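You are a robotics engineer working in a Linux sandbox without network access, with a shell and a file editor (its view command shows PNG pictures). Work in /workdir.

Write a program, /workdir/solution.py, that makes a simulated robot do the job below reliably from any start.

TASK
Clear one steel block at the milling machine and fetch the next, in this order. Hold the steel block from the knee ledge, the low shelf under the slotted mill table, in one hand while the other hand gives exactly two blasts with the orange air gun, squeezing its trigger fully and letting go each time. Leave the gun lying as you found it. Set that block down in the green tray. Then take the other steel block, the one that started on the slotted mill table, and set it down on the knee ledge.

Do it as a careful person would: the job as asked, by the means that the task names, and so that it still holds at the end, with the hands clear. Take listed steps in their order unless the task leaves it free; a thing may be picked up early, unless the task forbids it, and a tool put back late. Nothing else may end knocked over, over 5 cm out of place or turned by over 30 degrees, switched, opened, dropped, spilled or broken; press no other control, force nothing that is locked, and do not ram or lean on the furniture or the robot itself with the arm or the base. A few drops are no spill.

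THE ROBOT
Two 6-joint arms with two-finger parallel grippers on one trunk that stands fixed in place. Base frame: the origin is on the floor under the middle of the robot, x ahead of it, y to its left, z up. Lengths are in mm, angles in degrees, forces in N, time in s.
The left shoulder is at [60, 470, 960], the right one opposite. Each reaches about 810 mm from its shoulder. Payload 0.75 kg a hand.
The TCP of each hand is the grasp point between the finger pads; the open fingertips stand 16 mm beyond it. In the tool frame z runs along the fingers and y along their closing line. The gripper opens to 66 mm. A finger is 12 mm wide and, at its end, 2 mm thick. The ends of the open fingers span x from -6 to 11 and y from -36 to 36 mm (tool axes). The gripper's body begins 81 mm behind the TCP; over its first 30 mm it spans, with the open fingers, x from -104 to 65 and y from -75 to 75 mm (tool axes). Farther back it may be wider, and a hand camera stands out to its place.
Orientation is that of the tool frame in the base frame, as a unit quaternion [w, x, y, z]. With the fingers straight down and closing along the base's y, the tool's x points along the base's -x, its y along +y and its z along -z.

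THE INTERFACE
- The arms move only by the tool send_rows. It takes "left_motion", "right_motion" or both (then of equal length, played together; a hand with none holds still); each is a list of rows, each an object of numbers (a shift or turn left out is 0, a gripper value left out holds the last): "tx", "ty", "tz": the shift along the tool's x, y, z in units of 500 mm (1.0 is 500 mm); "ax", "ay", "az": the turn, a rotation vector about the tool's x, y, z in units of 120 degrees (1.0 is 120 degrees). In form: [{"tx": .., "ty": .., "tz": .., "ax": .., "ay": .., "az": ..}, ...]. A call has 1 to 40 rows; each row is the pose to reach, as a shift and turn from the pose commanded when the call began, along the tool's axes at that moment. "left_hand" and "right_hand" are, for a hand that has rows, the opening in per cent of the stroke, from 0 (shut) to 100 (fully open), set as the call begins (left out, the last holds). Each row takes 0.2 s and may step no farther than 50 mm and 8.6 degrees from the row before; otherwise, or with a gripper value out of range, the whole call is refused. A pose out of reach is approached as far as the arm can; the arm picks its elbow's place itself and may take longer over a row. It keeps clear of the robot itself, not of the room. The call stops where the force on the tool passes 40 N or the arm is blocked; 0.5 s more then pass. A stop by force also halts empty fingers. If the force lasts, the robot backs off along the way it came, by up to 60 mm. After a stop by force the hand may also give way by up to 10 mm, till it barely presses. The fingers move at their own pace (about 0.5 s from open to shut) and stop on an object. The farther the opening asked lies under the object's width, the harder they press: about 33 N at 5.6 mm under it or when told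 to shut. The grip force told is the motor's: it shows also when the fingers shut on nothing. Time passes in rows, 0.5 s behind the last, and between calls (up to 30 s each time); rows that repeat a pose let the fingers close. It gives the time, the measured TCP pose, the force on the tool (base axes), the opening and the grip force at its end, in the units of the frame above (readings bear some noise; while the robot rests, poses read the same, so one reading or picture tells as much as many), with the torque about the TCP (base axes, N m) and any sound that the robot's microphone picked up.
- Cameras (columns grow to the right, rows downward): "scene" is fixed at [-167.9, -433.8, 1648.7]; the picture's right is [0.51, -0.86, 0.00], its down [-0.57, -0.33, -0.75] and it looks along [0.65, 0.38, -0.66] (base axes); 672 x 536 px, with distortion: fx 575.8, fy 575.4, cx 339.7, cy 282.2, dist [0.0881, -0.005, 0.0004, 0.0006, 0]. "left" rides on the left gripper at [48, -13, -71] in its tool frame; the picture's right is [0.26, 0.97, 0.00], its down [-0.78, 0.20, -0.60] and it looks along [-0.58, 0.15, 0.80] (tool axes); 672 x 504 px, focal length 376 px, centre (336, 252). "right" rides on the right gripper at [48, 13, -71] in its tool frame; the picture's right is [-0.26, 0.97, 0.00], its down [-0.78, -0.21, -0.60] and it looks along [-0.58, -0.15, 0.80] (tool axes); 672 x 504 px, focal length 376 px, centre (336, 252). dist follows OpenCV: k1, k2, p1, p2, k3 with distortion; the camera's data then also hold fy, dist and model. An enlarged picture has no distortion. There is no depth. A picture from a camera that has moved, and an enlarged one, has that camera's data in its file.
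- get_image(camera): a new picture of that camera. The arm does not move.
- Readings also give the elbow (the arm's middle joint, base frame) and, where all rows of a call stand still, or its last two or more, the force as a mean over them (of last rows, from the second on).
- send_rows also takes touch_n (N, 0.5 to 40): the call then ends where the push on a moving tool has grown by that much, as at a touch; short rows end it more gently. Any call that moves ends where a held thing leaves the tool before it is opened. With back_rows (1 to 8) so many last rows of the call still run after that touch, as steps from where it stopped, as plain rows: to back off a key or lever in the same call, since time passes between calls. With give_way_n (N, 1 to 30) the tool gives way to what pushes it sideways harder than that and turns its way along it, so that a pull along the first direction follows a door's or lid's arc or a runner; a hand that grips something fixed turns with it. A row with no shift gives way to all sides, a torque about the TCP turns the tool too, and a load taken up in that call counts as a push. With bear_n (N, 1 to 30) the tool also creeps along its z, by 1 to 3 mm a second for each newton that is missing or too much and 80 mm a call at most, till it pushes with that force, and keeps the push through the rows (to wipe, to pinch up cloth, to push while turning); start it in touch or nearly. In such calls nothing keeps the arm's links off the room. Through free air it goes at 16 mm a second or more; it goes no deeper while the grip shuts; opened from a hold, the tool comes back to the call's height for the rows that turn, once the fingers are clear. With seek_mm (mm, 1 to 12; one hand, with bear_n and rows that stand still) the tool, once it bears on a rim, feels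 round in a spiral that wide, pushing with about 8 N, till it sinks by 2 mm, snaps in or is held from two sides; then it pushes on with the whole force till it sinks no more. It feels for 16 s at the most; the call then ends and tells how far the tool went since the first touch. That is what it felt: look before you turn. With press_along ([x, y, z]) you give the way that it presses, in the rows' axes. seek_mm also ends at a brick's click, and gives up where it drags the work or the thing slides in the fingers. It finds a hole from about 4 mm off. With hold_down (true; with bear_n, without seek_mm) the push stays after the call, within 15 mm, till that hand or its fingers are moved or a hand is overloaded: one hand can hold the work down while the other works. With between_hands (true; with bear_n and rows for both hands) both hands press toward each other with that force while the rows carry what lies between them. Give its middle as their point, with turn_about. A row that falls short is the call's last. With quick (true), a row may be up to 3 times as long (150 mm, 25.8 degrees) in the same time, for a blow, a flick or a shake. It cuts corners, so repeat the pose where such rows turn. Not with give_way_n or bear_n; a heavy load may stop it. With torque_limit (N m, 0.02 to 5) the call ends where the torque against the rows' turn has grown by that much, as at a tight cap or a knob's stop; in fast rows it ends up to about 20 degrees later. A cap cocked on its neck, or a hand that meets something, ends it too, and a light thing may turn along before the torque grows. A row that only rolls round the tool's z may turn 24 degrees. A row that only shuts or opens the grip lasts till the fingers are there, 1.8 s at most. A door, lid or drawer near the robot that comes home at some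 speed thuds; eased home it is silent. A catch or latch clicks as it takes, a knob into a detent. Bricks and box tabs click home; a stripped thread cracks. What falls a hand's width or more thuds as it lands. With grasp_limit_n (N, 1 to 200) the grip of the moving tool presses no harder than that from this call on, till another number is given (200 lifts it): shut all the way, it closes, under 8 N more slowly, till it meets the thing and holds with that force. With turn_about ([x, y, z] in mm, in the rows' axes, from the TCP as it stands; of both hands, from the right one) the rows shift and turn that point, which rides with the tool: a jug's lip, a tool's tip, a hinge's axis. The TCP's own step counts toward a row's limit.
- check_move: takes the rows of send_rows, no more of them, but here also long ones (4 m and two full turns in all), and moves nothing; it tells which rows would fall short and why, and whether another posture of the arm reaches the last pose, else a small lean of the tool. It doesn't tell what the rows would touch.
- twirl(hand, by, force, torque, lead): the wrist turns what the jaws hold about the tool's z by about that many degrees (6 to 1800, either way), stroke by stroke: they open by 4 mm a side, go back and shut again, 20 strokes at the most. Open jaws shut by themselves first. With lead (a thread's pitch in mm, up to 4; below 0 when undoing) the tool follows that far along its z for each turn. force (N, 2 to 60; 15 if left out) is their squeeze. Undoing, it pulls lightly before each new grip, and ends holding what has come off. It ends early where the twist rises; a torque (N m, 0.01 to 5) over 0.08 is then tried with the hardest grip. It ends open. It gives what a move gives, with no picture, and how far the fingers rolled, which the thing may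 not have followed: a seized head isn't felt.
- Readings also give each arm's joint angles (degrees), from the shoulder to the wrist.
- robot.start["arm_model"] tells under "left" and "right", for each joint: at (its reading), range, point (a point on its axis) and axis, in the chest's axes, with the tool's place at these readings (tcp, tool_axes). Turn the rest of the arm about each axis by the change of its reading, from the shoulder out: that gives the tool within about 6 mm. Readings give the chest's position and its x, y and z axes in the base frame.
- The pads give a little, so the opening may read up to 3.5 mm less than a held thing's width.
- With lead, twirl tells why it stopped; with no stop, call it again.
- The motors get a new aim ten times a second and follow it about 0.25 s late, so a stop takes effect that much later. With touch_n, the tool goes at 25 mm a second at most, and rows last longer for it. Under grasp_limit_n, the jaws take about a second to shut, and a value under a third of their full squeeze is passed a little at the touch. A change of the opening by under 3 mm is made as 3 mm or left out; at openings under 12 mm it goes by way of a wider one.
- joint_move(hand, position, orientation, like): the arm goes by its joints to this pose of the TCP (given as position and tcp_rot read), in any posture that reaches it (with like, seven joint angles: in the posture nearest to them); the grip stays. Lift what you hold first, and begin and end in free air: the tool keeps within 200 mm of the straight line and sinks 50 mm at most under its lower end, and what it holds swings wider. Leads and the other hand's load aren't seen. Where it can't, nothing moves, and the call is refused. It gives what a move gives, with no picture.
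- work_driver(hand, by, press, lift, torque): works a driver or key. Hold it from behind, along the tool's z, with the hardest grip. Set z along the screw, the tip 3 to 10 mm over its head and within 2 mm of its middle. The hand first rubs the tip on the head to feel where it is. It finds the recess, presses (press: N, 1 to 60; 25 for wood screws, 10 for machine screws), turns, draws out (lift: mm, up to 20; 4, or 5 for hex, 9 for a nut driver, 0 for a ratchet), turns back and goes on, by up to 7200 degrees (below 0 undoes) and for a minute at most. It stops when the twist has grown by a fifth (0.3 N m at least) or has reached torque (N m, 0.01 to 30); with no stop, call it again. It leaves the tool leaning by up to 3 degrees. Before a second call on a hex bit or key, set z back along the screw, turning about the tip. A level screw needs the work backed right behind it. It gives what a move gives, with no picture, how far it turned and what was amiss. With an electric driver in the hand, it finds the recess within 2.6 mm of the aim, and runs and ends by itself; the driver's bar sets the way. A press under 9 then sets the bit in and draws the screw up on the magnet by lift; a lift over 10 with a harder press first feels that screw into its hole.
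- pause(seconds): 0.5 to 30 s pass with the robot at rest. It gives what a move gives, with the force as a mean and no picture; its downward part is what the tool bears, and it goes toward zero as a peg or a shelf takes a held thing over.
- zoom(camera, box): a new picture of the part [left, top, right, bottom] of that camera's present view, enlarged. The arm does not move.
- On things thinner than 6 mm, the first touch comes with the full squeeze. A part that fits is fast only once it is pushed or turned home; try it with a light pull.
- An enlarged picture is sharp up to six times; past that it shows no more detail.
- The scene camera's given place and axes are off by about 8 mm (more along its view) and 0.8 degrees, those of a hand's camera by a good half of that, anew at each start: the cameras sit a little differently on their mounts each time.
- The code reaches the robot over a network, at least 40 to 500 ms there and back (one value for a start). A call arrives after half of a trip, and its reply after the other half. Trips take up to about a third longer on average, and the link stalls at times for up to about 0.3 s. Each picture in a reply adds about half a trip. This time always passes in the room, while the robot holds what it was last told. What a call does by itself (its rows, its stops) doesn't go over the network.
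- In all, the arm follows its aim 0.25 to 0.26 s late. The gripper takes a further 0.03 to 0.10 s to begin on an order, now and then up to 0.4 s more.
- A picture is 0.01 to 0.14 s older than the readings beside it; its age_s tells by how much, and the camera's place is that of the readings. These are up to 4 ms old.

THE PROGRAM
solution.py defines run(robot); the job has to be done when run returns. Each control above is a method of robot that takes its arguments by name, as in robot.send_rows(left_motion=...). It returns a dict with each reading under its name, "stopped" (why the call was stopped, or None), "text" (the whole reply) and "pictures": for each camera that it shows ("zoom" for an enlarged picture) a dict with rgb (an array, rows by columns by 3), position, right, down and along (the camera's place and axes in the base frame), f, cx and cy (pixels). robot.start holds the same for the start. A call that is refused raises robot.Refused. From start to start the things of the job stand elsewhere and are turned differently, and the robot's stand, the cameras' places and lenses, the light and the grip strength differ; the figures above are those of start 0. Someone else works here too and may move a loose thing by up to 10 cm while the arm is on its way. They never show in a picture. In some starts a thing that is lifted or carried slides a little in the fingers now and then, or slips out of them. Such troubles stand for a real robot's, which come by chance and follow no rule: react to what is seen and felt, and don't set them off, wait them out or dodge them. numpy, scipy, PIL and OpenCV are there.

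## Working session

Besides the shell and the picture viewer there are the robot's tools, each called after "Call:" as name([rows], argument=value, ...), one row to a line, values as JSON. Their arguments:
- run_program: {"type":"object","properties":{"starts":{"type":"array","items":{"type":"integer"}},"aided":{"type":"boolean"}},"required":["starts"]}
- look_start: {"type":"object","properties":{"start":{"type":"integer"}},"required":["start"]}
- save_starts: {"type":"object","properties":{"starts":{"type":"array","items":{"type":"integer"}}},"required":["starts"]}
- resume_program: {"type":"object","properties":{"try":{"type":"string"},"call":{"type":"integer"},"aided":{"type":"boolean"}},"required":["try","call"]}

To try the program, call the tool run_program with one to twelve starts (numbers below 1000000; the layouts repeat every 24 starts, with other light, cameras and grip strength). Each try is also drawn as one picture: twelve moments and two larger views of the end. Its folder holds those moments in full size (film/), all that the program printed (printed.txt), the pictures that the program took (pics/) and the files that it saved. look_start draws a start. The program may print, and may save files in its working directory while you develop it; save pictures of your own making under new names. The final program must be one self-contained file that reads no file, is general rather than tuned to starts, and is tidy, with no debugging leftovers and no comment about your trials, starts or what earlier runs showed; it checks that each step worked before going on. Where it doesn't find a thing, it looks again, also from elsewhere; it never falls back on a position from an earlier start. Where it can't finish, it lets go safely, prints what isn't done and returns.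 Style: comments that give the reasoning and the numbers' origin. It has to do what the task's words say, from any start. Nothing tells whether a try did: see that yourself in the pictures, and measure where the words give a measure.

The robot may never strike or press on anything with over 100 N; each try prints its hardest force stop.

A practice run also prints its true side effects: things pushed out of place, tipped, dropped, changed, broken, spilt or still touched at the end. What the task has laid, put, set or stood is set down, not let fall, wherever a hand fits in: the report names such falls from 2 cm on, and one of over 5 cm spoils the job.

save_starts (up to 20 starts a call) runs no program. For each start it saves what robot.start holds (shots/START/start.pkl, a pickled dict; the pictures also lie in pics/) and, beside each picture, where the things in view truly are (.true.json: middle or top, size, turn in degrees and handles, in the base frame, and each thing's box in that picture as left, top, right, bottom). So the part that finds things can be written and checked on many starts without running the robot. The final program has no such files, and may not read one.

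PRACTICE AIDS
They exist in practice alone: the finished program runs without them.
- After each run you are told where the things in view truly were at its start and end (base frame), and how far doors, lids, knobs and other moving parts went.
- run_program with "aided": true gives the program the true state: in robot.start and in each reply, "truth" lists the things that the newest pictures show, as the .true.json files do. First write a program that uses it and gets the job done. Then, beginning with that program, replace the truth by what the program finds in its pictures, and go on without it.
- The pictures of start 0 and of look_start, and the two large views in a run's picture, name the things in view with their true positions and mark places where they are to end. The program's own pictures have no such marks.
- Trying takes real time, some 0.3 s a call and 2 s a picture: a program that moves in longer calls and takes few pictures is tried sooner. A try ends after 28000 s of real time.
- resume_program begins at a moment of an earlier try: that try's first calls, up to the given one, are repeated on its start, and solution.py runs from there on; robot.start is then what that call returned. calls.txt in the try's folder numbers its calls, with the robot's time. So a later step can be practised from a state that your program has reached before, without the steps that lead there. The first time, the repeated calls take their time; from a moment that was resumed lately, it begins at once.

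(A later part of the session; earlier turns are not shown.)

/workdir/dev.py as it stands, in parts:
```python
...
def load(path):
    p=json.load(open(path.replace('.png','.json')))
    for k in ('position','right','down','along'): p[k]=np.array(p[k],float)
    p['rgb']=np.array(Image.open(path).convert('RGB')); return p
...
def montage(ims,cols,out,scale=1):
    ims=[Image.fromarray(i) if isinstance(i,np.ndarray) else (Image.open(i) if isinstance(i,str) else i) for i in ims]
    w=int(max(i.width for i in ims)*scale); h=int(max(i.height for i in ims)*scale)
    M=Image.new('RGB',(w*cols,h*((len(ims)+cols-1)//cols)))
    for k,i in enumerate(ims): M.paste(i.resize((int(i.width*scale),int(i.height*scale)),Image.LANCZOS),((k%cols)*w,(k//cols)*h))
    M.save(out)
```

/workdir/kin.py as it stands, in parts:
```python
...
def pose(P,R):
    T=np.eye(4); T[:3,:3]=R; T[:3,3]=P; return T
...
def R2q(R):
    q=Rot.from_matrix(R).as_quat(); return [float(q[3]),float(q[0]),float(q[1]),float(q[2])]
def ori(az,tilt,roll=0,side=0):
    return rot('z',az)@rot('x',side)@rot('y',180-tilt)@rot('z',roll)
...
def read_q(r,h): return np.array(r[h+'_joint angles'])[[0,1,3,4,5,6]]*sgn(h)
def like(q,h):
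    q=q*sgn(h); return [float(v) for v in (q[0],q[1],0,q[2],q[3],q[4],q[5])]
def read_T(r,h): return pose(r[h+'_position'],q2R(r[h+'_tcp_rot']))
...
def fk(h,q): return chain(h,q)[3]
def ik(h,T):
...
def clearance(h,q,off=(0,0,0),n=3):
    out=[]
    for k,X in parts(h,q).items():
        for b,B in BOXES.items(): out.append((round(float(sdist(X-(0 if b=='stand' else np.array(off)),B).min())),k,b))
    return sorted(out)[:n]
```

View /workdir/my/a.png

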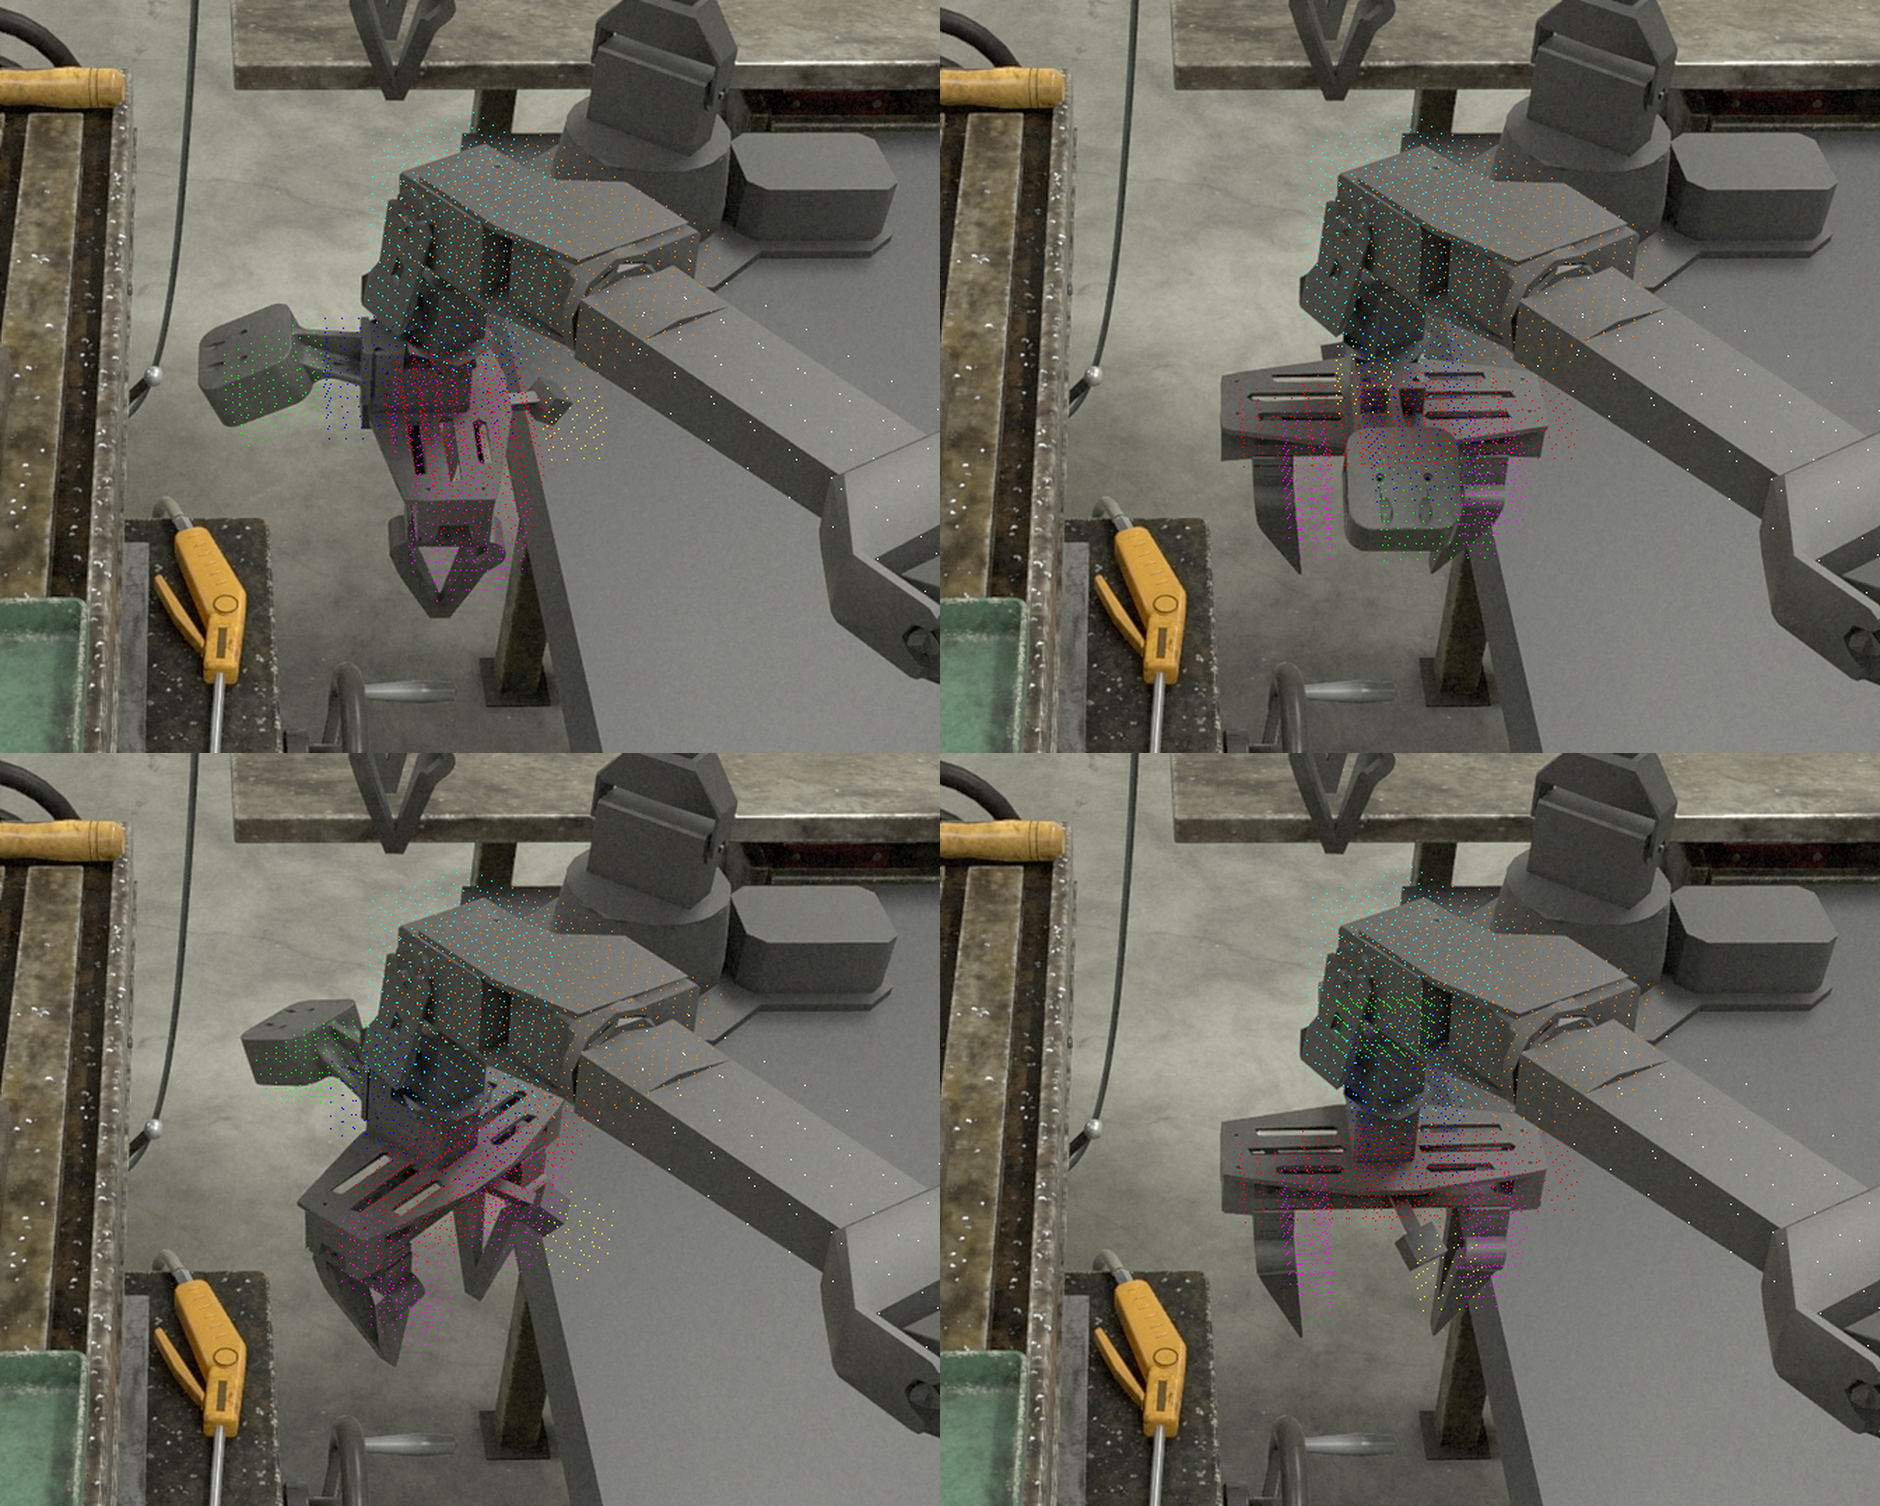

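```bash
cd /workdir; python3 - <<'EOF'
from kin import *
print('gun, right hand')
for az in (105,):
  for roll in (0,180):
    for tilt in (-40,-30,-20,-10,0,10,20,30):
      for side in (4,8):
        R=ori(az,tilt,roll,-side)
        z=730+max(-(R@np.array([x,y,16]))[2] for x in(-6,6) for y in(-31,31))
        P=np.array([403,-156,z]); P[:2]-=(R[:,2]*10)[:2]
        S=ik('right',pose(P,R))
        for q in S[:1]: print(az,roll,tilt,side,np.round(R[:,2],2),round(z),np.round(q),clearance('right',q),len(S))
EOF
```

```text
gun, right hand
105 0 -40 4 [ 0.22 -0.61 -0.76] 748 [ 56.  57.  67. -32.  83. -36.] [(23, 'fing', 'knee'), (27, 'box', 'knee'), (30, 'rail', 'saddle')] 2
105 0 -40 8 [ 0.27 -0.59 -0.76] 750 [ 57.  56.  70. -34.  80. -31.] [(21, 'fing', 'knee'), (28, 'box', 'knee'), (30, 'rail', 'table')] 2
105 0 -30 4 [ 0.19 -0.47 -0.86] 749 [ 54.  51.  76. -27.  72. -38.] [(26, 'rail', 'saddle'), (28, 'fing', 'knee'), (29, 'rail', 'table')] 2
105 0 -30 8 [ 0.25 -0.45 -0.86] 751 [ 55.  50.  79. -30.  69. -33.] [(22, 'rail', 'table'), (26, 'fing', 'knee'), (33, 'rail', 'saddle')] 2
105 0 -20 4 [ 0.15 -0.31 -0.94] 749 [ 51.  46.  83. -21.  62. -42.] [(22, 'rail', 'saddle'), (24, 'rail', 'table'), (25, 'wrist', 'table')] 2
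105 0 -20 8 [ 0.21 -0.3  -0.93] 751 [ 52.  44.  86. -25.  58. -37.] [(18, 'rail', 'table'), (29, 'rail', 'saddle'), (30, 'fing', 'knee')] 2
105 0 -10 4 [ 0.11 -0.15 -0.98] 749 [ 47.  42.  89. -14.  52. -49.] [(16, 'wrist', 'table'), (18, 'rail', 'saddle'), (23, 'rail', 'table')] 2
105 0 -10 8 [ 0.18 -0.13 -0.98] 751 [ 48.  40.  93. -17.  47. -44.] [(17, 'rail', 'table'), (25, 'rail', 'saddle'), (28, 'wrist', 'table')] 2
105 0 0 4 [ 0.07  0.02 -1.  ] 748 [ 43.  39.  95.  -3.  43. -60.] [(7, 'wrist', 'table'), (14, 'rail', 'saddle'), (20, 'fore1', 'table')] 1
105 0 0 8 [ 0.13  0.04 -0.99] 750 [ 44.  37.  98.  -6.  38. -56.] [(17, 'wrist', 'table'), (19, 'rail', 'table'), (21, 'rail', 'saddle')] 2
105 0 10 4 [ 0.02  0.19 -0.98] 749 [ 39.  37.  99.  13.  37. -76.] [(-2, 'wrist', 'table'), (10, 'fore1', 'table'), (10, 'rail', 'saddle')] 2
105 0 10 8 [ 0.09  0.2  -0.98] 751 [ 40.  35. 103.  11.  31. -75.] [(8, 'wrist', 'table'), (16, 'rail', 'saddle'), (17, 'rail', 'table')] 2
105 0 20 4 [-0.03  0.35 -0.94] 749 [ 35.  37. 102.  32.  34. -97.] [(-7, 'wrist', 'table'), (5, 'rail', 'saddle'), (10, 'fore1', 'table')] 2
105 0 20 8 [ 0.04  0.36 -0.93] 751 [  35.   35.  106.   35.   29. -100.] [(5, 'wrist', 'table'), (11, 'rail', 'saddle'), (18, 'rail', 'table')] 2
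105 0 30 4 [-0.07  0.5  -0.86] 749 [  30.   38.  105.   51.   37. -118.] [(-17, 'wrist', 'table'), (-2, 'fore1', 'table'), (0, 'rail', 'saddle')] 2
105 0 30 8 [-0.01  0.51 -0.86] 751 [  31.   36.  108.   56.   33. -124.] [(-6, 'wrist', 'table'), (0, 'wrist', 'slever'), (6, 'rail', 'saddle')] 2
105 180 -40 4 [ 0.22 -0.61 -0.76] 748 [ 56.  57.  67. -32.  83. 144.] [(23, 'fing', 'knee'), (28, 'cam', 'knee'), (30, 'rail', 'saddle')] 2
105 180 -40 8 [ 0.27 -0.59 -0.76] 750 [ 57.  56.  70. -34.  80. 149.] [(21, 'fing', 'knee'), (30, 'cam', 'knee'), (30, 'rail', 'table')] 2
105 180 -30 4 [ 0.19 -0.47 -0.86] 749 [ 54.  51.  76. -27.  72. 142.] [(26, 'rail', 'saddle'), (27, 'box', 'table'), (28, 'fing', 'knee')] 2
105 180 -30 8 [ 0.25 -0.45 -0.86] 751 [ 55.  50.  79. -30.  69. 147.] [(22, 'rail', 'table'), (26, 'fing', 'knee'), (33, 'rail', 'saddle')] 2
105 180 -20 4 [ 0.15 -0.31 -0.94] 749 [ 51.  46.  83. -21.  62. 138.] [(20, 'box', 'table'), (22, 'rail', 'saddle'), (24, 'rail', 'table')] 2
105 180 -20 8 [ 0.21 -0.3  -0.93] 751 [ 52.  44.  86. -25.  58. 143.] [(18, 'rail', 'table'), (29, 'rail', 'saddle'), (30, 'box', 'table')] 2
105 180 -10 4 [ 0.11 -0.15 -0.98] 749 [ 47.  42.  89. -14.  52. 131.] [(14, 'box', 'table'), (16, 'wrist', 'table'), (18, 'rail', 'saddle')] 2
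105 180 -10 8 [ 0.18 -0.13 -0.98] 751 [ 48.  40.  93. -17.  47. 136.] [(17, 'rail', 'table'), (23, 'box', 'table'), (25, 'rail', 'saddle')] 2
105 180 0 4 [ 0.07  0.02 -1.  ] 748 [ 43.  39.  95.  -3.  43. 120.] [(3, 'box', 'slever'), (7, 'wrist', 'table'), (11, 'box', 'table')] 1
105 180 0 8 [ 0.13  0.04 -0.99] 750 [ 44.  37.  98.  -6.  38. 124.] [(5, 'box', 'slever'), (17, 'box', 'table'), (17, 'wrist', 'table')] 2
105 180 10 4 [ 0.02  0.19 -0.98] 749 [ 39.  37.  99.  13.  37. 104.] [(-6, 'box', 'slever'), (-3, 'box', 'slever2'), (-2, 'wrist', 'table')] 2
105 180 10 8 [ 0.09  0.2  -0.98] 751 [ 40.  35. 103.  11.  31. 105.] [(-9, 'box', 'slever'), (0, 'box', 'slever2'), (8, 'wrist', 'table')] 2
105 180 20 4 [-0.03  0.35 -0.94] 749 [ 35.  37. 102.  32.  34.  83.] [(-11, 'box', 'slever2'), (-7, 'wrist', 'table'), (-3, 'box', 'slever')] 2
105 180 20 8 [ 0.04  0.36 -0.93] 751 [ 35.  35. 106.  35.  29.  80.] [(-7, 'box', 'slever2'), (-4, 'box', 'slever'), (1, 'mount', 'slever')] 2
105 180 30 4 [-0.07  0.5  -0.86] 749 [ 30.  38. 105.  51.  37.  62.] [(-17, 'wrist', 'table'), (-11, 'box', 'slever2'), (-8, 'mount', 'slever')] 2
105 180 30 8 [-0.01  0.51 -0.86] 751 [ 31.  36. 108.  56.  33.  56.] [(-8, 'box', 'slever2'), (-8, 'mount', 'slever'), (-6, 'wrist', 'table')] 2
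```

```bash
cd /workdir; cat > exp1.py <<'EOF'
import pickle
def qpath(h,q0,q1):
    n=1
    while True:
        Ts=[fk(h,q0+(q1-q0)*k/n) for k in range(n+1)]
        if all(np.linalg.norm(a[:3,3]-b[:3,3])<35 and Rot.from_matrix(a[:3,:3].T@b[:3,:3]).magnitude()<np.radians(7.5) for a,b in zip(Ts,Ts[1:])) and np.abs(q1-q0).max()/n<10: return [q0+(q1-q0)*k/n for k in range(1,n+1)]
        n+=1
def near(h,T,q): return min(ik(h,T),key=lambda s:np.abs(s-q).sum())
G=ori(105,-25,0,-4)
PL={'left':[((300,400,1130),ori(0,0)),((280,200,1080),ori(-30,0)),((280,150,1080),ori(-30,20,90)),((280,150,1050),ori(-20,20,180)),((300,70,920),ori(0,30,180)),((330,70,850),ori(0,35,180)),((350,70,810),ori(0,40,180)),((350,40,810),ori(30,40,180)),((350,100,810),ori(-30,35,180)),((370,110,810),ori(-60,30,180)),((300,150,920),ori(-30,20,180)),((300,200,1080),ori(-30,20,180)),((480,220,1080),ori(-30,30,180)),((530,210,1030),ori(-30,35,180)),((300,400,1130),ori(0,20,180))],
 'right':[((300,-300,1130),ori(0,0)),((280,-200,1080),ori(60,0)),((290,-156,920),G),((330,-156,840),G),((350,-156,800),G),((350,-100,800),G),((290,-156,920),G),((290,-200,1080),ori(60,10,90)),((280,-100,1050),ori(30,20,180)),((300,30,920),ori(20,30,180)),((340,50,830),ori(10,40,180)),((340,60,830),ori(0,40,180)),((280,-100,950),ori(20,30,180)),((300,-300,1120),ori(0,20,180)),((480,-330,1120),ori(0,20,180)),((520,-350,1060),ori(30,30,180)),((520,-310,1060),ori(-30,30,180)),((600,-330,1060),ori(10,40,180))]}
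def plan(h,q,off):
    out=[]
    for P,R in PL[h]:
        T=pose(np.array(P,float)+(off if 300<P[0] or P[2]<1000 else 0),R); s=near(h,T,q); out.append((T,s,qpath(h,q,s))); q=s
    return out
def run(robot):
    s=robot.start; log=[]
    L=[t for t in s['truth'] if t['name']=='mill knee ledge'][0]; off=np.array(L['top'])-[400,-75,728]
    cmd={};qq={}
    for h in PL:
        T=pose(PL[h][0][0],PL[h][0][1]); qq[h]=near(h,T,read_q(s,h))
        robot.joint_move(hand=h,position=list(T[:3,3]),orientation=R2q(T[:3,:3]),like=like(qq[h],h)); cmd[h]=T
    for h in PL:
        for T,q,path in plan(h,qq[h],off):
            while path:
                part,path=path[:38],path[38:]; rows=[]
                for p in part+[part[-1]]:
                    D=np.linalg.inv(cmd[h])@fk(h,p); v=np.degrees(Rot.from_matrix(D[:3,:3]).as_rotvec())/120; t=D[:3,3]/500
                    rows.append(dict(zip(('tx','ty','tz','ax','ay','az'),map(float,(*t,*v)))))
                r=robot.send_rows(**{h+'_motion':rows}); cmd[h]=fk(h,part[-1])
                if r['stopped']: print(h,T[:3,3],r['stopped']); pickle.dump((off,log),open('log.pkl','wb')); return
            g=robot.get_image(camera=h)
            log.append(dict(h=h,T=T,q=q,r={k:v for k,v in r.items() if k!='pictures'},keys=list(r.get('pictures',{})),g=g))
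    pickle.dump((off,log),open('log.pkl','wb'))
EOF
cat kin.py exp1.py > solution.py; python3 - <<'EOF'
from solution import *
for h in PL:
    q=near(h,pose(*PL[h][0]),np.array([0,0,80,0,100,0]))
    for T,s,path in plan(h,q,np.zeros(3)):
        print(h,T[:3,3],np.round(s),len(path),min(clearance(h,p,n=1) for p in path))
EOF
```

```text
Traceback (most recent call last):
  File "<stdin>", line 4, in <module>
  File "/workdir/solution.py", line 81, in plan
    T=pose(np.array(P,float)+(off if 300<P[0] or P[2]<1000 else 0),R); s=near(h,T,q); out.append((T,s,qpath(h,q,s))); q=s
                                                                         ~~~~^^^^^^^
  File "/workdir/solution.py", line 74, in near
    def near(h,T,q): return min(ik(h,T),key=lambda s:np.abs(s-q).sum())
                            ~~~^^^^^^^^^^^^^^^^^^^^^^^^^^^^^^^^^^^^^^^^
ValueError: min() iterable argument is empty
```

```bash
cd /workdir; python3 - <<'EOF'
from solution import *
for h in PL:
    for P,R in PL[h]: print(h,P,[np.round(s).tolist() for s in ik(h,pose(P,R))])
EOF
```

```text
left (300, 400, 1130) [[-16.0, -19.0, 96.0, 0.0, 103.0, -16.0]]
left (280, 200, 1080) [[-51.0, -2.0, 89.0, 0.0, 93.0, -21.0]]
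left (280, 150, 1080) [[-61.0, -6.0, 95.0, 10.0, 74.0, 58.0], [-61.0, -6.0, 95.0, -170.0, -74.0, -122.0]]
left (280, 150, 1050) [[-62.0, -5.0, 99.0, 14.0, 71.0, 135.0], [-62.0, -5.0, 99.0, -166.0, -71.0, -45.0]]
left (300, 70, 920) [[-71.0, 19.0, 97.0, 34.0, 58.0, 93.0], [-71.0, 19.0, 97.0, -146.0, -58.0, -87.0]]
left (330, 70, 850) [[-69.0, 28.0, 100.0, 46.0, 48.0, 81.0], [-69.0, 28.0, 100.0, -134.0, -48.0, -99.0]]
left (350, 70, 810) [[-68.0, 34.0, 101.0, 58.0, 45.0, 69.0], [-68.0, 34.0, 101.0, -122.0, -45.0, -111.0]]
left (350, 40, 810) [[-70.0, 49.0, 71.0, 41.0, 74.0, 63.0], [-70.0, 49.0, 71.0, -139.0, -74.0, -117.0]]
left (350, 100, 810) [[-59.0, 24.0, 117.0, 67.0, 17.0, 90.0], [-59.0, 24.0, 117.0, -113.0, -17.0, -90.0]]
left (370, 110, 810) [[-46.0, 24.0, 114.0, -29.0, 14.0, -140.0], [-46.0, 24.0, 114.0, 151.0, -14.0, 40.0]]
left (300, 150, 920) [[-58.0, 3.0, 116.0, 13.0, 43.0, 144.0], [-58.0, 3.0, 116.0, -167.0, -43.0, -36.0]]
left (300, 200, 1080) [[-53.0, -12.0, 101.0, 8.0, 72.0, 156.0], [-53.0, -12.0, 101.0, -172.0, -72.0, -24.0]]
left (480, 220, 1080) []
left (530, 210, 1030) []
left (300, 400, 1130) [[-22.0, -32.0, 108.0, 7.0, 85.0, 158.0], [-22.0, -32.0, 108.0, -173.0, -85.0, -22.0]]
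right (300, -300, 1130) [[35.0, -11.0, 89.0, -0.0, 102.0, 35.0]]
right (280, -200, 1080) [[51.0, -2.0, 89.0, 0.0, 93.0, -9.0]]
right (290, -156, 920) [[63.0, 21.0, 92.0, -19.0, 84.0, -36.0], [63.0, 21.0, 92.0, 161.0, -84.0, 144.0]]
right (330, -156, 840) [[59.0, 31.0, 92.0, -21.0, 73.0, -36.0], [59.0, 31.0, 92.0, 159.0, -73.0, 144.0]]
right (350, -156, 800) [[57.0, 37.0, 90.0, -22.0, 69.0, -36.0], [57.0, 37.0, 90.0, 158.0, -69.0, 144.0]]
right (350, -100, 800) [[60.0, 45.0, 74.0, -21.0, 77.0, -36.0], [60.0, 45.0, 74.0, 159.0, -77.0, 144.0]]
right (290, -156, 920) [[63.0, 21.0, 92.0, -19.0, 84.0, -36.0], [63.0, 21.0, 92.0, 161.0, -84.0, 144.0]]
right (290, -200, 1080) [[48.0, -7.0, 95.0, 2.0, 82.0, 78.0]]
right (280, -100, 1050) [[64.0, 2.0, 91.0, -12.0, 70.0, -143.0], [64.0, 2.0, 91.0, 168.0, -70.0, 37.0]]
right (300, 30, 920) [[73.0, 30.0, 78.0, -29.0, 56.0, -114.0], [73.0, 30.0, 78.0, 151.0, -56.0, 66.0]]
right (340, 50, 830) [[73.0, 46.0, 73.0, -47.0, 52.0, -90.0], [73.0, 46.0, 73.0, 133.0, -52.0, 90.0]]
right (340, 60, 830) [[74.0, 52.0, 60.0, -44.0, 63.0, -87.0], [74.0, 52.0, 60.0, 136.0, -63.0, 93.0]]
right (280, -100, 950) [[69.0, 5.0, 110.0, -31.0, 48.0, -113.0], [69.0, 5.0, 110.0, 149.0, -48.0, 67.0]]
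right (300, -300, 1120) [[45.0, -22.0, 103.0, -14.0, 85.0, -136.0], [45.0, -22.0, 103.0, 166.0, -85.0, 44.0]]
right (480, -330, 1120) [[22.0, 4.0, 75.0, -7.0, 82.0, -158.0], [22.0, 4.0, 75.0, 173.0, -82.0, 22.0]]
right (520, -350, 1060) [[11.0, 4.0, 90.0, 11.0, 58.0, 157.0], [11.0, 4.0, 90.0, -169.0, -58.0, -23.0]]
right (520, -310, 1060) [[29.0, 14.0, 77.0, -27.0, 74.0, -117.0], [29.0, 14.0, 77.0, 153.0, -74.0, 63.0]]
right (600, -330, 1060) [[16.0, 14.0, 80.0, -5.0, 46.0, -172.0], [16.0, 14.0, 80.0, 175.0, -46.0, 8.0]]
```

```bash
cd /workdir; sed -i 's/((480,220,1080),ori(-30,30,180)),((530,210,1030),ori(-30,35,180))/((480,220,1080),ori(-10,30,180)),((530,210,1030),ori(-10,35,180))/; s/((520,-350,1060),ori(30,30,180))/((520,-350,1060),ori(0,30,180))/; s/((370,110,810),ori(-60,30,180))/((370,110,810),ori(-40,25,180))/' exp1.py; cat kin.py exp1.py > solution.py; python3 - <<'EOF'
from solution import *
for h in PL:
    q=near(h,pose(*PL[h][0]),np.array([0,0,80,0,100,0]))
    for T,s,path in plan(h,q,np.zeros(3)):
        print(h,T[:3,3],np.round(s),len(path),min(clearance(h,p,n=1) for p in path))
EOF
```

```text
left [ 300.  400. 1130.] [-16. -19.  96.   0. 103. -16.] 1 [(233, 'fing', 'tray')]
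left [ 280.  200. 1080.] [-51.  -2.  89.   0.  93. -21.] 7 [(152, 'wrist', 'head')]
left [ 280.  150. 1080.] [-61.  -6.  95.  10.  74.  58.] 13 [(154, 'wrist', 'head')]
left [ 280.  150. 1050.] [-62.  -5.  99.  14.  71. 135.] 11 [(189, 'fing', 'tray')]
left [300.  70. 920.] [-71.  19.  97.  34.  58.  93.] 5 [(119, 'box', 'stand')]
left [330.  70. 850.] [-69.  28. 100.  46.  48.  81.] 3 [(40, 'box', 'stand')]
left [350.  70. 810.] [-68.  34. 101.  58.  45.  69.] 2 [(13, 'box', 'stand')]
left [350.  40. 810.] [-70.  49.  71.  41.  74.  63.] 5 [(17, 'box', 'stand')]
left [350. 100. 810.] [-59.  24. 117.  67.  17.  90.] 9 [(27, 'box', 'stand')]
left [370. 110. 810.] [-51.  25. 110.  14.  20. 157.] 7 [(34, 'box', 'stand')]
left [300. 150. 920.] [-58.   3. 116.  13.  43. 144.] 4 [(54, 'cam', 'table')]
left [ 300.  200. 1080.] [-53. -12. 101.   8.  72. 156.] 5 [(121, 'fing', 'table')]
left [ 480.  220. 1080.] [-36.   7.  82.  14.  64. 151.] 6 [(122, 'fing', 'tray')]
left [ 530.  210. 1030.] [-34.  14.  83.  17.  51. 149.] 3 [(70, 'fing', 'tray')]
left [ 300.  400. 1130.] [-22. -32. 108.   7.  85. 158.] 10 [(89, 'fing', 'tray')]
right [ 300. -300. 1130.] [ 35. -11.  89.  -0. 102.  35.] 1 [(102, 'box', 'head')]
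right [ 280. -200. 1080.] [51. -2. 89.  0. 93. -9.] 9 [(99, 'box', 'head')]
right [ 290. -156.  920.] [ 63.  21.  92. -19.  84. -36.] 8 [(113, 'fing', 'stand')]
right [ 330. -156.  840.] [ 59.  31.  92. -21.  73. -36.] 3 [(58, 'rail', 'table')]
right [ 350. -156.  800.] [ 57.  37.  90. -22.  69. -36.] 2 [(38, 'rail', 'table')]
right [ 350. -100.  800.] [ 60.  45.  74. -21.  77. -36.] 2 [(36, 'rail', 'table')]
right [ 290. -156.  920.] [ 63.  21.  92. -19.  84. -36.] 5 [(48, 'rail', 'table')]
right [ 290. -200. 1080.] [48. -7. 95.  2. 82. 78.] 19 [(115, 'fing', 'table')]
right [ 280. -100. 1050.] [  64.    2.   91.  -12.   70. -143.] 33 [(130, 'wrist', 'head')]
right [300.  30. 920.] [  73.   30.   78.  -29.   56. -114.] 6 [(119, 'box', 'stand')]
right [340.  50. 830.] [ 73.  46.  73. -47.  52. -90.] 3 [(14, 'box', 'stand')]
right [340.  60. 830.] [ 74.  52.  60. -44.  63. -87.] 2 [(15, 'box', 'stand')]
right [ 280. -100.  950.] [  69.    5.  110.  -31.   48. -113.] 7 [(39, 'box', 'stand')]
right [ 300. -300. 1120.] [  45.  -22.  103.  -14.   85. -136.] 9 [(151, 'fing', 'table')]
right [ 480. -330. 1120.] [  22.    4.   75.   -7.   82. -158.] 6 [(57, 'wrist', 'head')]
right [ 520. -350. 1060.] [  18.    4.   90.  -11.   58. -158.] 3 [(68, 'wrist', 'head')]
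right [ 520. -310. 1060.] [  29.   14.   77.  -27.   74. -117.] 5 [(63, 'wrist', 'head')]
right [ 600. -330. 1060.] [  16.   14.   80.   -5.   46. -172.] 7 [(70, 'wrist', 'head')]
```

```bash
cd /workdir; sed -i 's/((350,70,810),ori(0,40,180))/((365,70,815),ori(0,38,180))/; s/((350,40,810),ori(30,40,180))/((365,40,815),ori(30,38,180))/; s/((340,50,830),ori(10,40,180))/((360,50,830),ori(10,38,180))/; s/((340,60,830),ori(0,40,180))/((360,60,830),ori(0,38,180))/' exp1.py; cat kin.py exp1.py > solution.py
```

```text
(no output)
```

Call:
run_program(starts=[0,15], aided=true)

```text
start 0: the program ran to its end; ended at 89 s after 68 calls; force stops 0; side effects: none; picture: runs/005_start0/film.png
truly, at the start (base frame, mm): half-chamfered steel block middle [392.0, 65.0, 746.0], turned -76.0 degrees; orange air gun trigger middle [417.0, -134.0, 738.0], turned to -0.0 degrees (shut 0.0, open 14.0); green tray top [560.0, 206.0, 942.0], turned -91.0 degrees; raw steel block middle [636.0, -374.0, 958.0], turned -77.0 degrees; mill knee ledge top [400.0, -75.0, 728.0], turned -90.0 degrees; left table handwheel middle [558.0, 486.0, 873.0], turned to 0.0 degrees (shut 0.0, open 360.0); mains switch middle [458.0, -125.0, 1422.0], turned to 90.0 degrees (shut 0.0, open 90.0); spindle middle [625.0, -70.0, 1168.0], turned to 0.0 degrees (shut 0.0, open 360.0); quill lock lever middle [593.0, -198.0, 1332.0], turned to 0.0 degrees (shut 0.0, open 80.0); green tray middle [560.0, 206.0, 954.0], turned -90.0 degrees; saddle lock lever middle [463.0, -272.0, 805.0], turned to 0.0 degrees (shut 0.0, open 70.0); quill middle [625.0, -70.0, 1292.0], slid to -0.0 (shut 0.0, open 60.0); speed dial middle [458.0, -125.0, 1475.0], turned to 0.0 degrees (shut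 -50.0, open 50.0); mill table middle [599.0, -46.0, 911.0], slid to 0.0 (shut -60.0, open 60.0); air blow gun middle [402.0, -101.0, 739.0], turned -94.0 degrees; flat file middle [631.0, -476.0, 947.0], turned -94.0 degrees
truly, at the end (base frame, mm): half-chamfered steel block middle [392.0, 65.0, 746.0], turned -76.0 degrees; orange air gun trigger middle [417.0, -134.0, 738.0], turned to -0.0 degrees (shut 0.0, open 14.0); green tray top [560.0, 206.0, 942.0], turned -91.0 degrees; raw steel block middle [636.0, -374.0, 958.0], turned -77.0 degrees; mill knee ledge top [400.0, -75.0, 728.0], turned -90.0 degrees; flat file middle [631.0, -476.0, 947.0], turned -94.0 degrees; spindle middle [625.0, -70.0, 1168.0], turned to 0.0 degrees (shut 0.0, open 360.0); saddle lock lever middle [463.0, -272.0, 805.0], turned to 0.0 degrees (shut 0.0, open 70.0); quill lock lever middle [593.0, -198.0, 1332.0], turned to 0.0 degrees (shut 0.0, open 80.0); mill table middle [599.0, -46.0, 911.0], slid to 0.0 (shut -60.0, open 60.0); right table handwheel middle [578.0, -586.0, 858.0], turned to 0.0 degrees (shut 0.0, open 360.0); quill middle [625.0, -70.0, 1292.0], slid to -0.0 (shut 0.0, open 60.0); saddle middle [615.0, -75.0, 806.0], slid to 0.0 (shut -20.0, open 40.0); green tray middle [560.0, 206.0, 954.0], turned -90.0 degrees; left table handwheel middle [558.0, 486.0, 873.0], turned to 0.0 degrees (shut 0.0, open 360.0); air blow gun middle [402.0, -101.0, 739.0], turned -94.0 degrees
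truly, parts that move: orange air gun trigger turns from 0 (shut) to 14 (open) degrees: -0 at the start, -0 to -0 on the way, -0 at the end; left table handwheel turns from 0 (shut) to 360 (open) degrees: 0 at the start, 0 to 0 on the way, 0 at the end; mains switch turns from 0 (shut) to 90 (open) degrees: 90 at the start, 90 to 90 on the way, 90 at the end; spindle turns from 0 (shut) to 360 (open) degrees: 0 at the start, 0 to 0 on the way, 0 at the end; quill lock lever turns from 0 (shut) to 80 (open) degrees: 0 at the start, 0 to 0 on the way, 0 at the end; saddle lock lever turns from 0 (shut) to 70 (open) degrees: 0 at the start, 0 to 0 on the way, 0 at the end; quill slides from 0 (shut) to 60 (open) mm: -0 at the start, -0 to -0 on the way, -0 at the end; speed dial turns from -50 (shut) to 50 (open) degrees: 0 at the start, 0 to 0 on the way, 0 at the end

start 15: the program ran to its end; ended at 97 s after 68 calls; force stops 0; side effects: none; picture: runs/005_start15/film.png
truly, at the start (base frame, mm): half-chamfered steel block middle [388.0, 72.0, 746.0], turned -154.0 degrees; orange air gun trigger middle [417.0, -134.0, 738.0], turned to -0.0 degrees (shut 0.0, open 14.0); green tray top [560.0, 206.0, 942.0], turned -91.0 degrees; raw steel block middle [560.0, -299.0, 958.0], turned -127.0 degrees; mill knee ledge top [400.0, -75.0, 728.0], turned -90.0 degrees; spindle middle [625.0, -70.0, 1168.0], turned to 0.0 degrees (shut 0.0, open 360.0); quill lock lever middle [593.0, -198.0, 1332.0], turned to 0.0 degrees (shut 0.0, open 80.0); green tray middle [560.0, 206.0, 954.0], turned -90.0 degrees; table lock lever middle [470.0, 65.0, 815.0], turned to 0.0 degrees (shut 0.0, open 70.0); saddle lock lever middle [463.0, -272.0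, 805.0], turned to 0.0 degrees (shut 0.0, open 70.0); quill middle [625.0, -70.0, 1292.0], slid to -0.0 (shut 0.0, open 60.0); mill table middle [599.0, -46.0, 911.0], slid to 0.0 (shut -60.0, open 60.0); air blow gun middle [402.0, -101.0, 739.0], turned -94.0 degrees; flat file middle [631.0, -476.0, 947.0], turned -94.0 degrees
truly, at the end (base frame, mm): half-chamfered steel block middle [388.0, 72.0, 746.0], turned -154.0 degrees; orange air gun trigger middle [417.0, -134.0, 738.0], turned to -0.0 degrees (shut 0.0, open 14.0); green tray top [560.0, 206.0, 942.0], turned -91.0 degrees; raw steel block middle [560.0, -299.0, 958.0], turned -127.0 degrees; mill knee ledge top [400.0, -75.0, 728.0], turned -90.0 degrees; flat file middle [631.0, -476.0, 947.0], turned -94.0 degrees; spindle middle [625.0, -70.0, 1168.0], turned to 0.0 degrees (shut 0.0, open 360.0); saddle lock lever middle [463.0, -272.0, 805.0], turned to 0.0 degrees (shut 0.0, open 70.0); quill lock lever middle [593.0, -198.0, 1332.0], turned to 0.0 degrees (shut 0.0, open 80.0); mill table middle [599.0, -46.0, 911.0], slid to 0.0 (shut -60.0, open 60.0); right table handwheel middle [578.0, -586.0, 858.0], turned to 0.0 degrees (shut 0.0, open 360.0); quill middle [625.0, -70.0, 1292.0], slid to -0.0 (shut 0.0, open 60.0); saddle middle [615.0, -75.0, 806.0], slid to 0.0 (shut -20.0, open 40.0); green tray middle [560.0, 206.0, 954.0], turned -90.0 degrees; air blow gun middle [402.0, -101.0, 739.0], turned -94.0 degrees
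truly, parts that move: orange air gun trigger turns from 0 (shut) to 14 (open) degrees: -0 at the start, -0 to -0 on the way, -0 at the end; spindle turns from 0 (shut) to 360 (open) degrees: 0 at the start, 0 to 0 on the way, 0 at the end; quill lock lever turns from 0 (shut) to 80 (open) degrees: 0 at the start, 0 to 0 on the way, 0 at the end; table lock lever turns from 0 (shut) to 70 (open) degrees: 0 at the start, 0 to 0 on the way, 0 at the end; saddle lock lever turns from 0 (shut) to 70 (open) degrees: 0 at the start, 0 to 0 on the way, 0 at the end; quill slides from 0 (shut) to 60 (open) mm: -0 at the start, -0 to -0 on the way, -0 at the end; mill table slides from -60 (shut) to 60 (open) mm: 0 at the start, 0 to 0 on the way, 0 at the end; left table handwheel turns from 0 (shut) to 360 (open) degrees: 0 at the start, 0 to 0 on the way, 0 at the end
```

```bash
cd /workdir; python3 - <<'EOF'
from kin import *
from dev import *
import pickle
off,log=pickle.load(open('runs/005_start0/log.pkl','rb'))
for i,l in enumerate(log):
    h=l['h'];r=l['r']; T=read_T(r,h)
    print(i,h,np.round(T[:3,3]-l['T'][:3,3],1),np.round(read_q(r,h)-l['q'],1),np.round(r[h+'_force']),l['keys'])
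montage([log[i]['g']['pictures'][log[i]['h']]['rgb'] for i in (4,6,7,8,12,13,17,19,20,26,29,32)],4,'my/a.png',0.75)
EOF
```

```text
0 left [ 4.9 -0.1 -6. ] [ 0.2  1.4 -0.1  0.1 -0.3  0.2] [12. -3.  6.] []
1 left [-5.8  1.1 -7.2] [-0.6 -0.2  1.7 -0.1 -0.4 -0.4] [-9. 13. -8.] []
2 left [  1.5  -3.1 -13. ] [ 0.1  2.  -0.  -0.3 -0.   0. ] [  9. -14.   7.] []
3 left [ 0.8  0.1 -1.1] [ 0.1  0.3 -0.3 -0.   0.2 -0.3] [ 2. -3.  7.] []
4 left [-3.   7.9 -5.1] [ 0.1 -0.3  1.4 -0.3  0.1  0.1] [-5. 15.  1.] []
5 left [-2.6 -1.3 -0.8] [-0.3  0.3 -0.2 -0.3  0.2 -0.1] [ 1. -5.  6.] []
6 left [-6.4  4.2 -7.1] [-0.4  0.4  0.8 -0.6  0.1 -0.2] [-6. 13.  5.] []
7 left [-1.1  4.8 -7.4] [ 0.2  0.4  0.8 -0.1 -0.4  0.2] [-7. 22.  4.] []
8 left [ -4.5   3.3 -17.7] [-0.4  2.4 -0.3  0.1  0.4 -0.6] [  7. -12. -10.] []
9 left [ -7.9   7.8 -17.9] [-0.1  1.8  1.   0.3 -0.4 -0.3] [-4.  5. -4.] []
10 left [  2.2   2.1 -15.4] [ 0.5  2.4 -0.1  0.1 -0.5  0.2] [  9. -13.  -5.] []
11 left [ -1.    1.9 -16.3] [-0.1  1.3  1.3  0.2 -0.1  0.1] [ 0. -1. -9.] []
12 left [-4.   2.9 -7.1] [ 0.1 -0.   1.  -0.3  0.5  0.4] [-14.   9.  -6.] []
13 left [-3.3  0.3 -2.5] [-0.2 -0.2  0.6  0.1 -0.  -0.2] [ 1. -3.  8.] []
14 left [ 2.7 -1.6 -5. ] [-0.2  1.   0.2  0.2 -0.3 -0.2] [10. -5.  8.] []
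15 right [ 1.5  1.6 -6.6] [ 0.1  1.   0.3  0.1 -0.   0.2] [2. 3. 1.] []
16 right [ 0.5 -2.2 -2.5] [-0.3  0.2  0.2 -0.   0.4 -0. ] [-5. -5. -1.] []
17 right [ 1.7  1.  -1.4] [-0.3  0.8 -0.8  0.1  0.4  0.2] [1. 2. 6.] []
18 right [-2.1 -1.8 -4.9] [0.  0.7 0.  0.1 0.2 0.2] [-6. -7.  4.] []
19 right [-3.3 -2.7 -5.5] [0.1 0.7 0.2 0.1 0.2 0.4] [ -8. -10.   4.] []
20 right [-1.  -3.4 -8.1] [-0.1  0.9  0.4 -0.1 -0.4  0.4] [-10. -16.   4.] []
21 right [  0.3  -0.8 -15.3] [-0.1  2.6 -0.3 -0.1 -0.1  0. ] [ 7. 14. -5.] []
22 right [  1.7   2.8 -10.8] [ 0.   1.8 -0.1  0.1  0.2 -0.3] [ 9. 13.  7.] []
23 right [-1.5 -2.9 -4.5] [-0.   0.1  0.6 -0.   0.3  0.6] [ -5. -10.  -2.] []
24 right [-2.2 -4.9 -7.3] [ 0.   0.4  0.6  0.3  0.3 -0.1] [ -4. -14.   2.] []
25 right [-4.4 -2.5 -9.1] [ 0.2  0.9 -0.   0.6  0.5 -0.6] [ -7. -16.   4.] []
26 right [-1.4 -3.3 -7.8] [-0.   0.5  0.7 -0.1 -0.3  0. ] [ -7. -22.   2.] []
27 right [  0.   -0.5 -18.4] [-0.   2.6  0.1 -0.4 -0.4  0.6] [ 4. 14. -2.] []
28 right [  1.5   4.4 -11.7] [ 0.5  1.7  0.6 -0.1 -0.4  0.4] [ 2.  3. -6.] []
29 right [-4.1 -1.  -5.3] [ 0.1 -0.1  1.  -0.1  0.3  0.1] [-13.  -5.  -7.] []
30 right [-1.7  2.1 -6.8] [ 0.4  0.6  0.3 -0.1  0.3  0.2] [5. 3. 6.] []
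31 right [-3.1 -1.8 -7.1] [-0.1 -0.3  1.7  0.  -0.9 -0. ] [-13.  -9.  -7.] []
32 right [-1.7 -0.8 -3.5] [-0.1  0.1  0.3  0.1  0.1 -0. ] [1. 2. 7.] []
```

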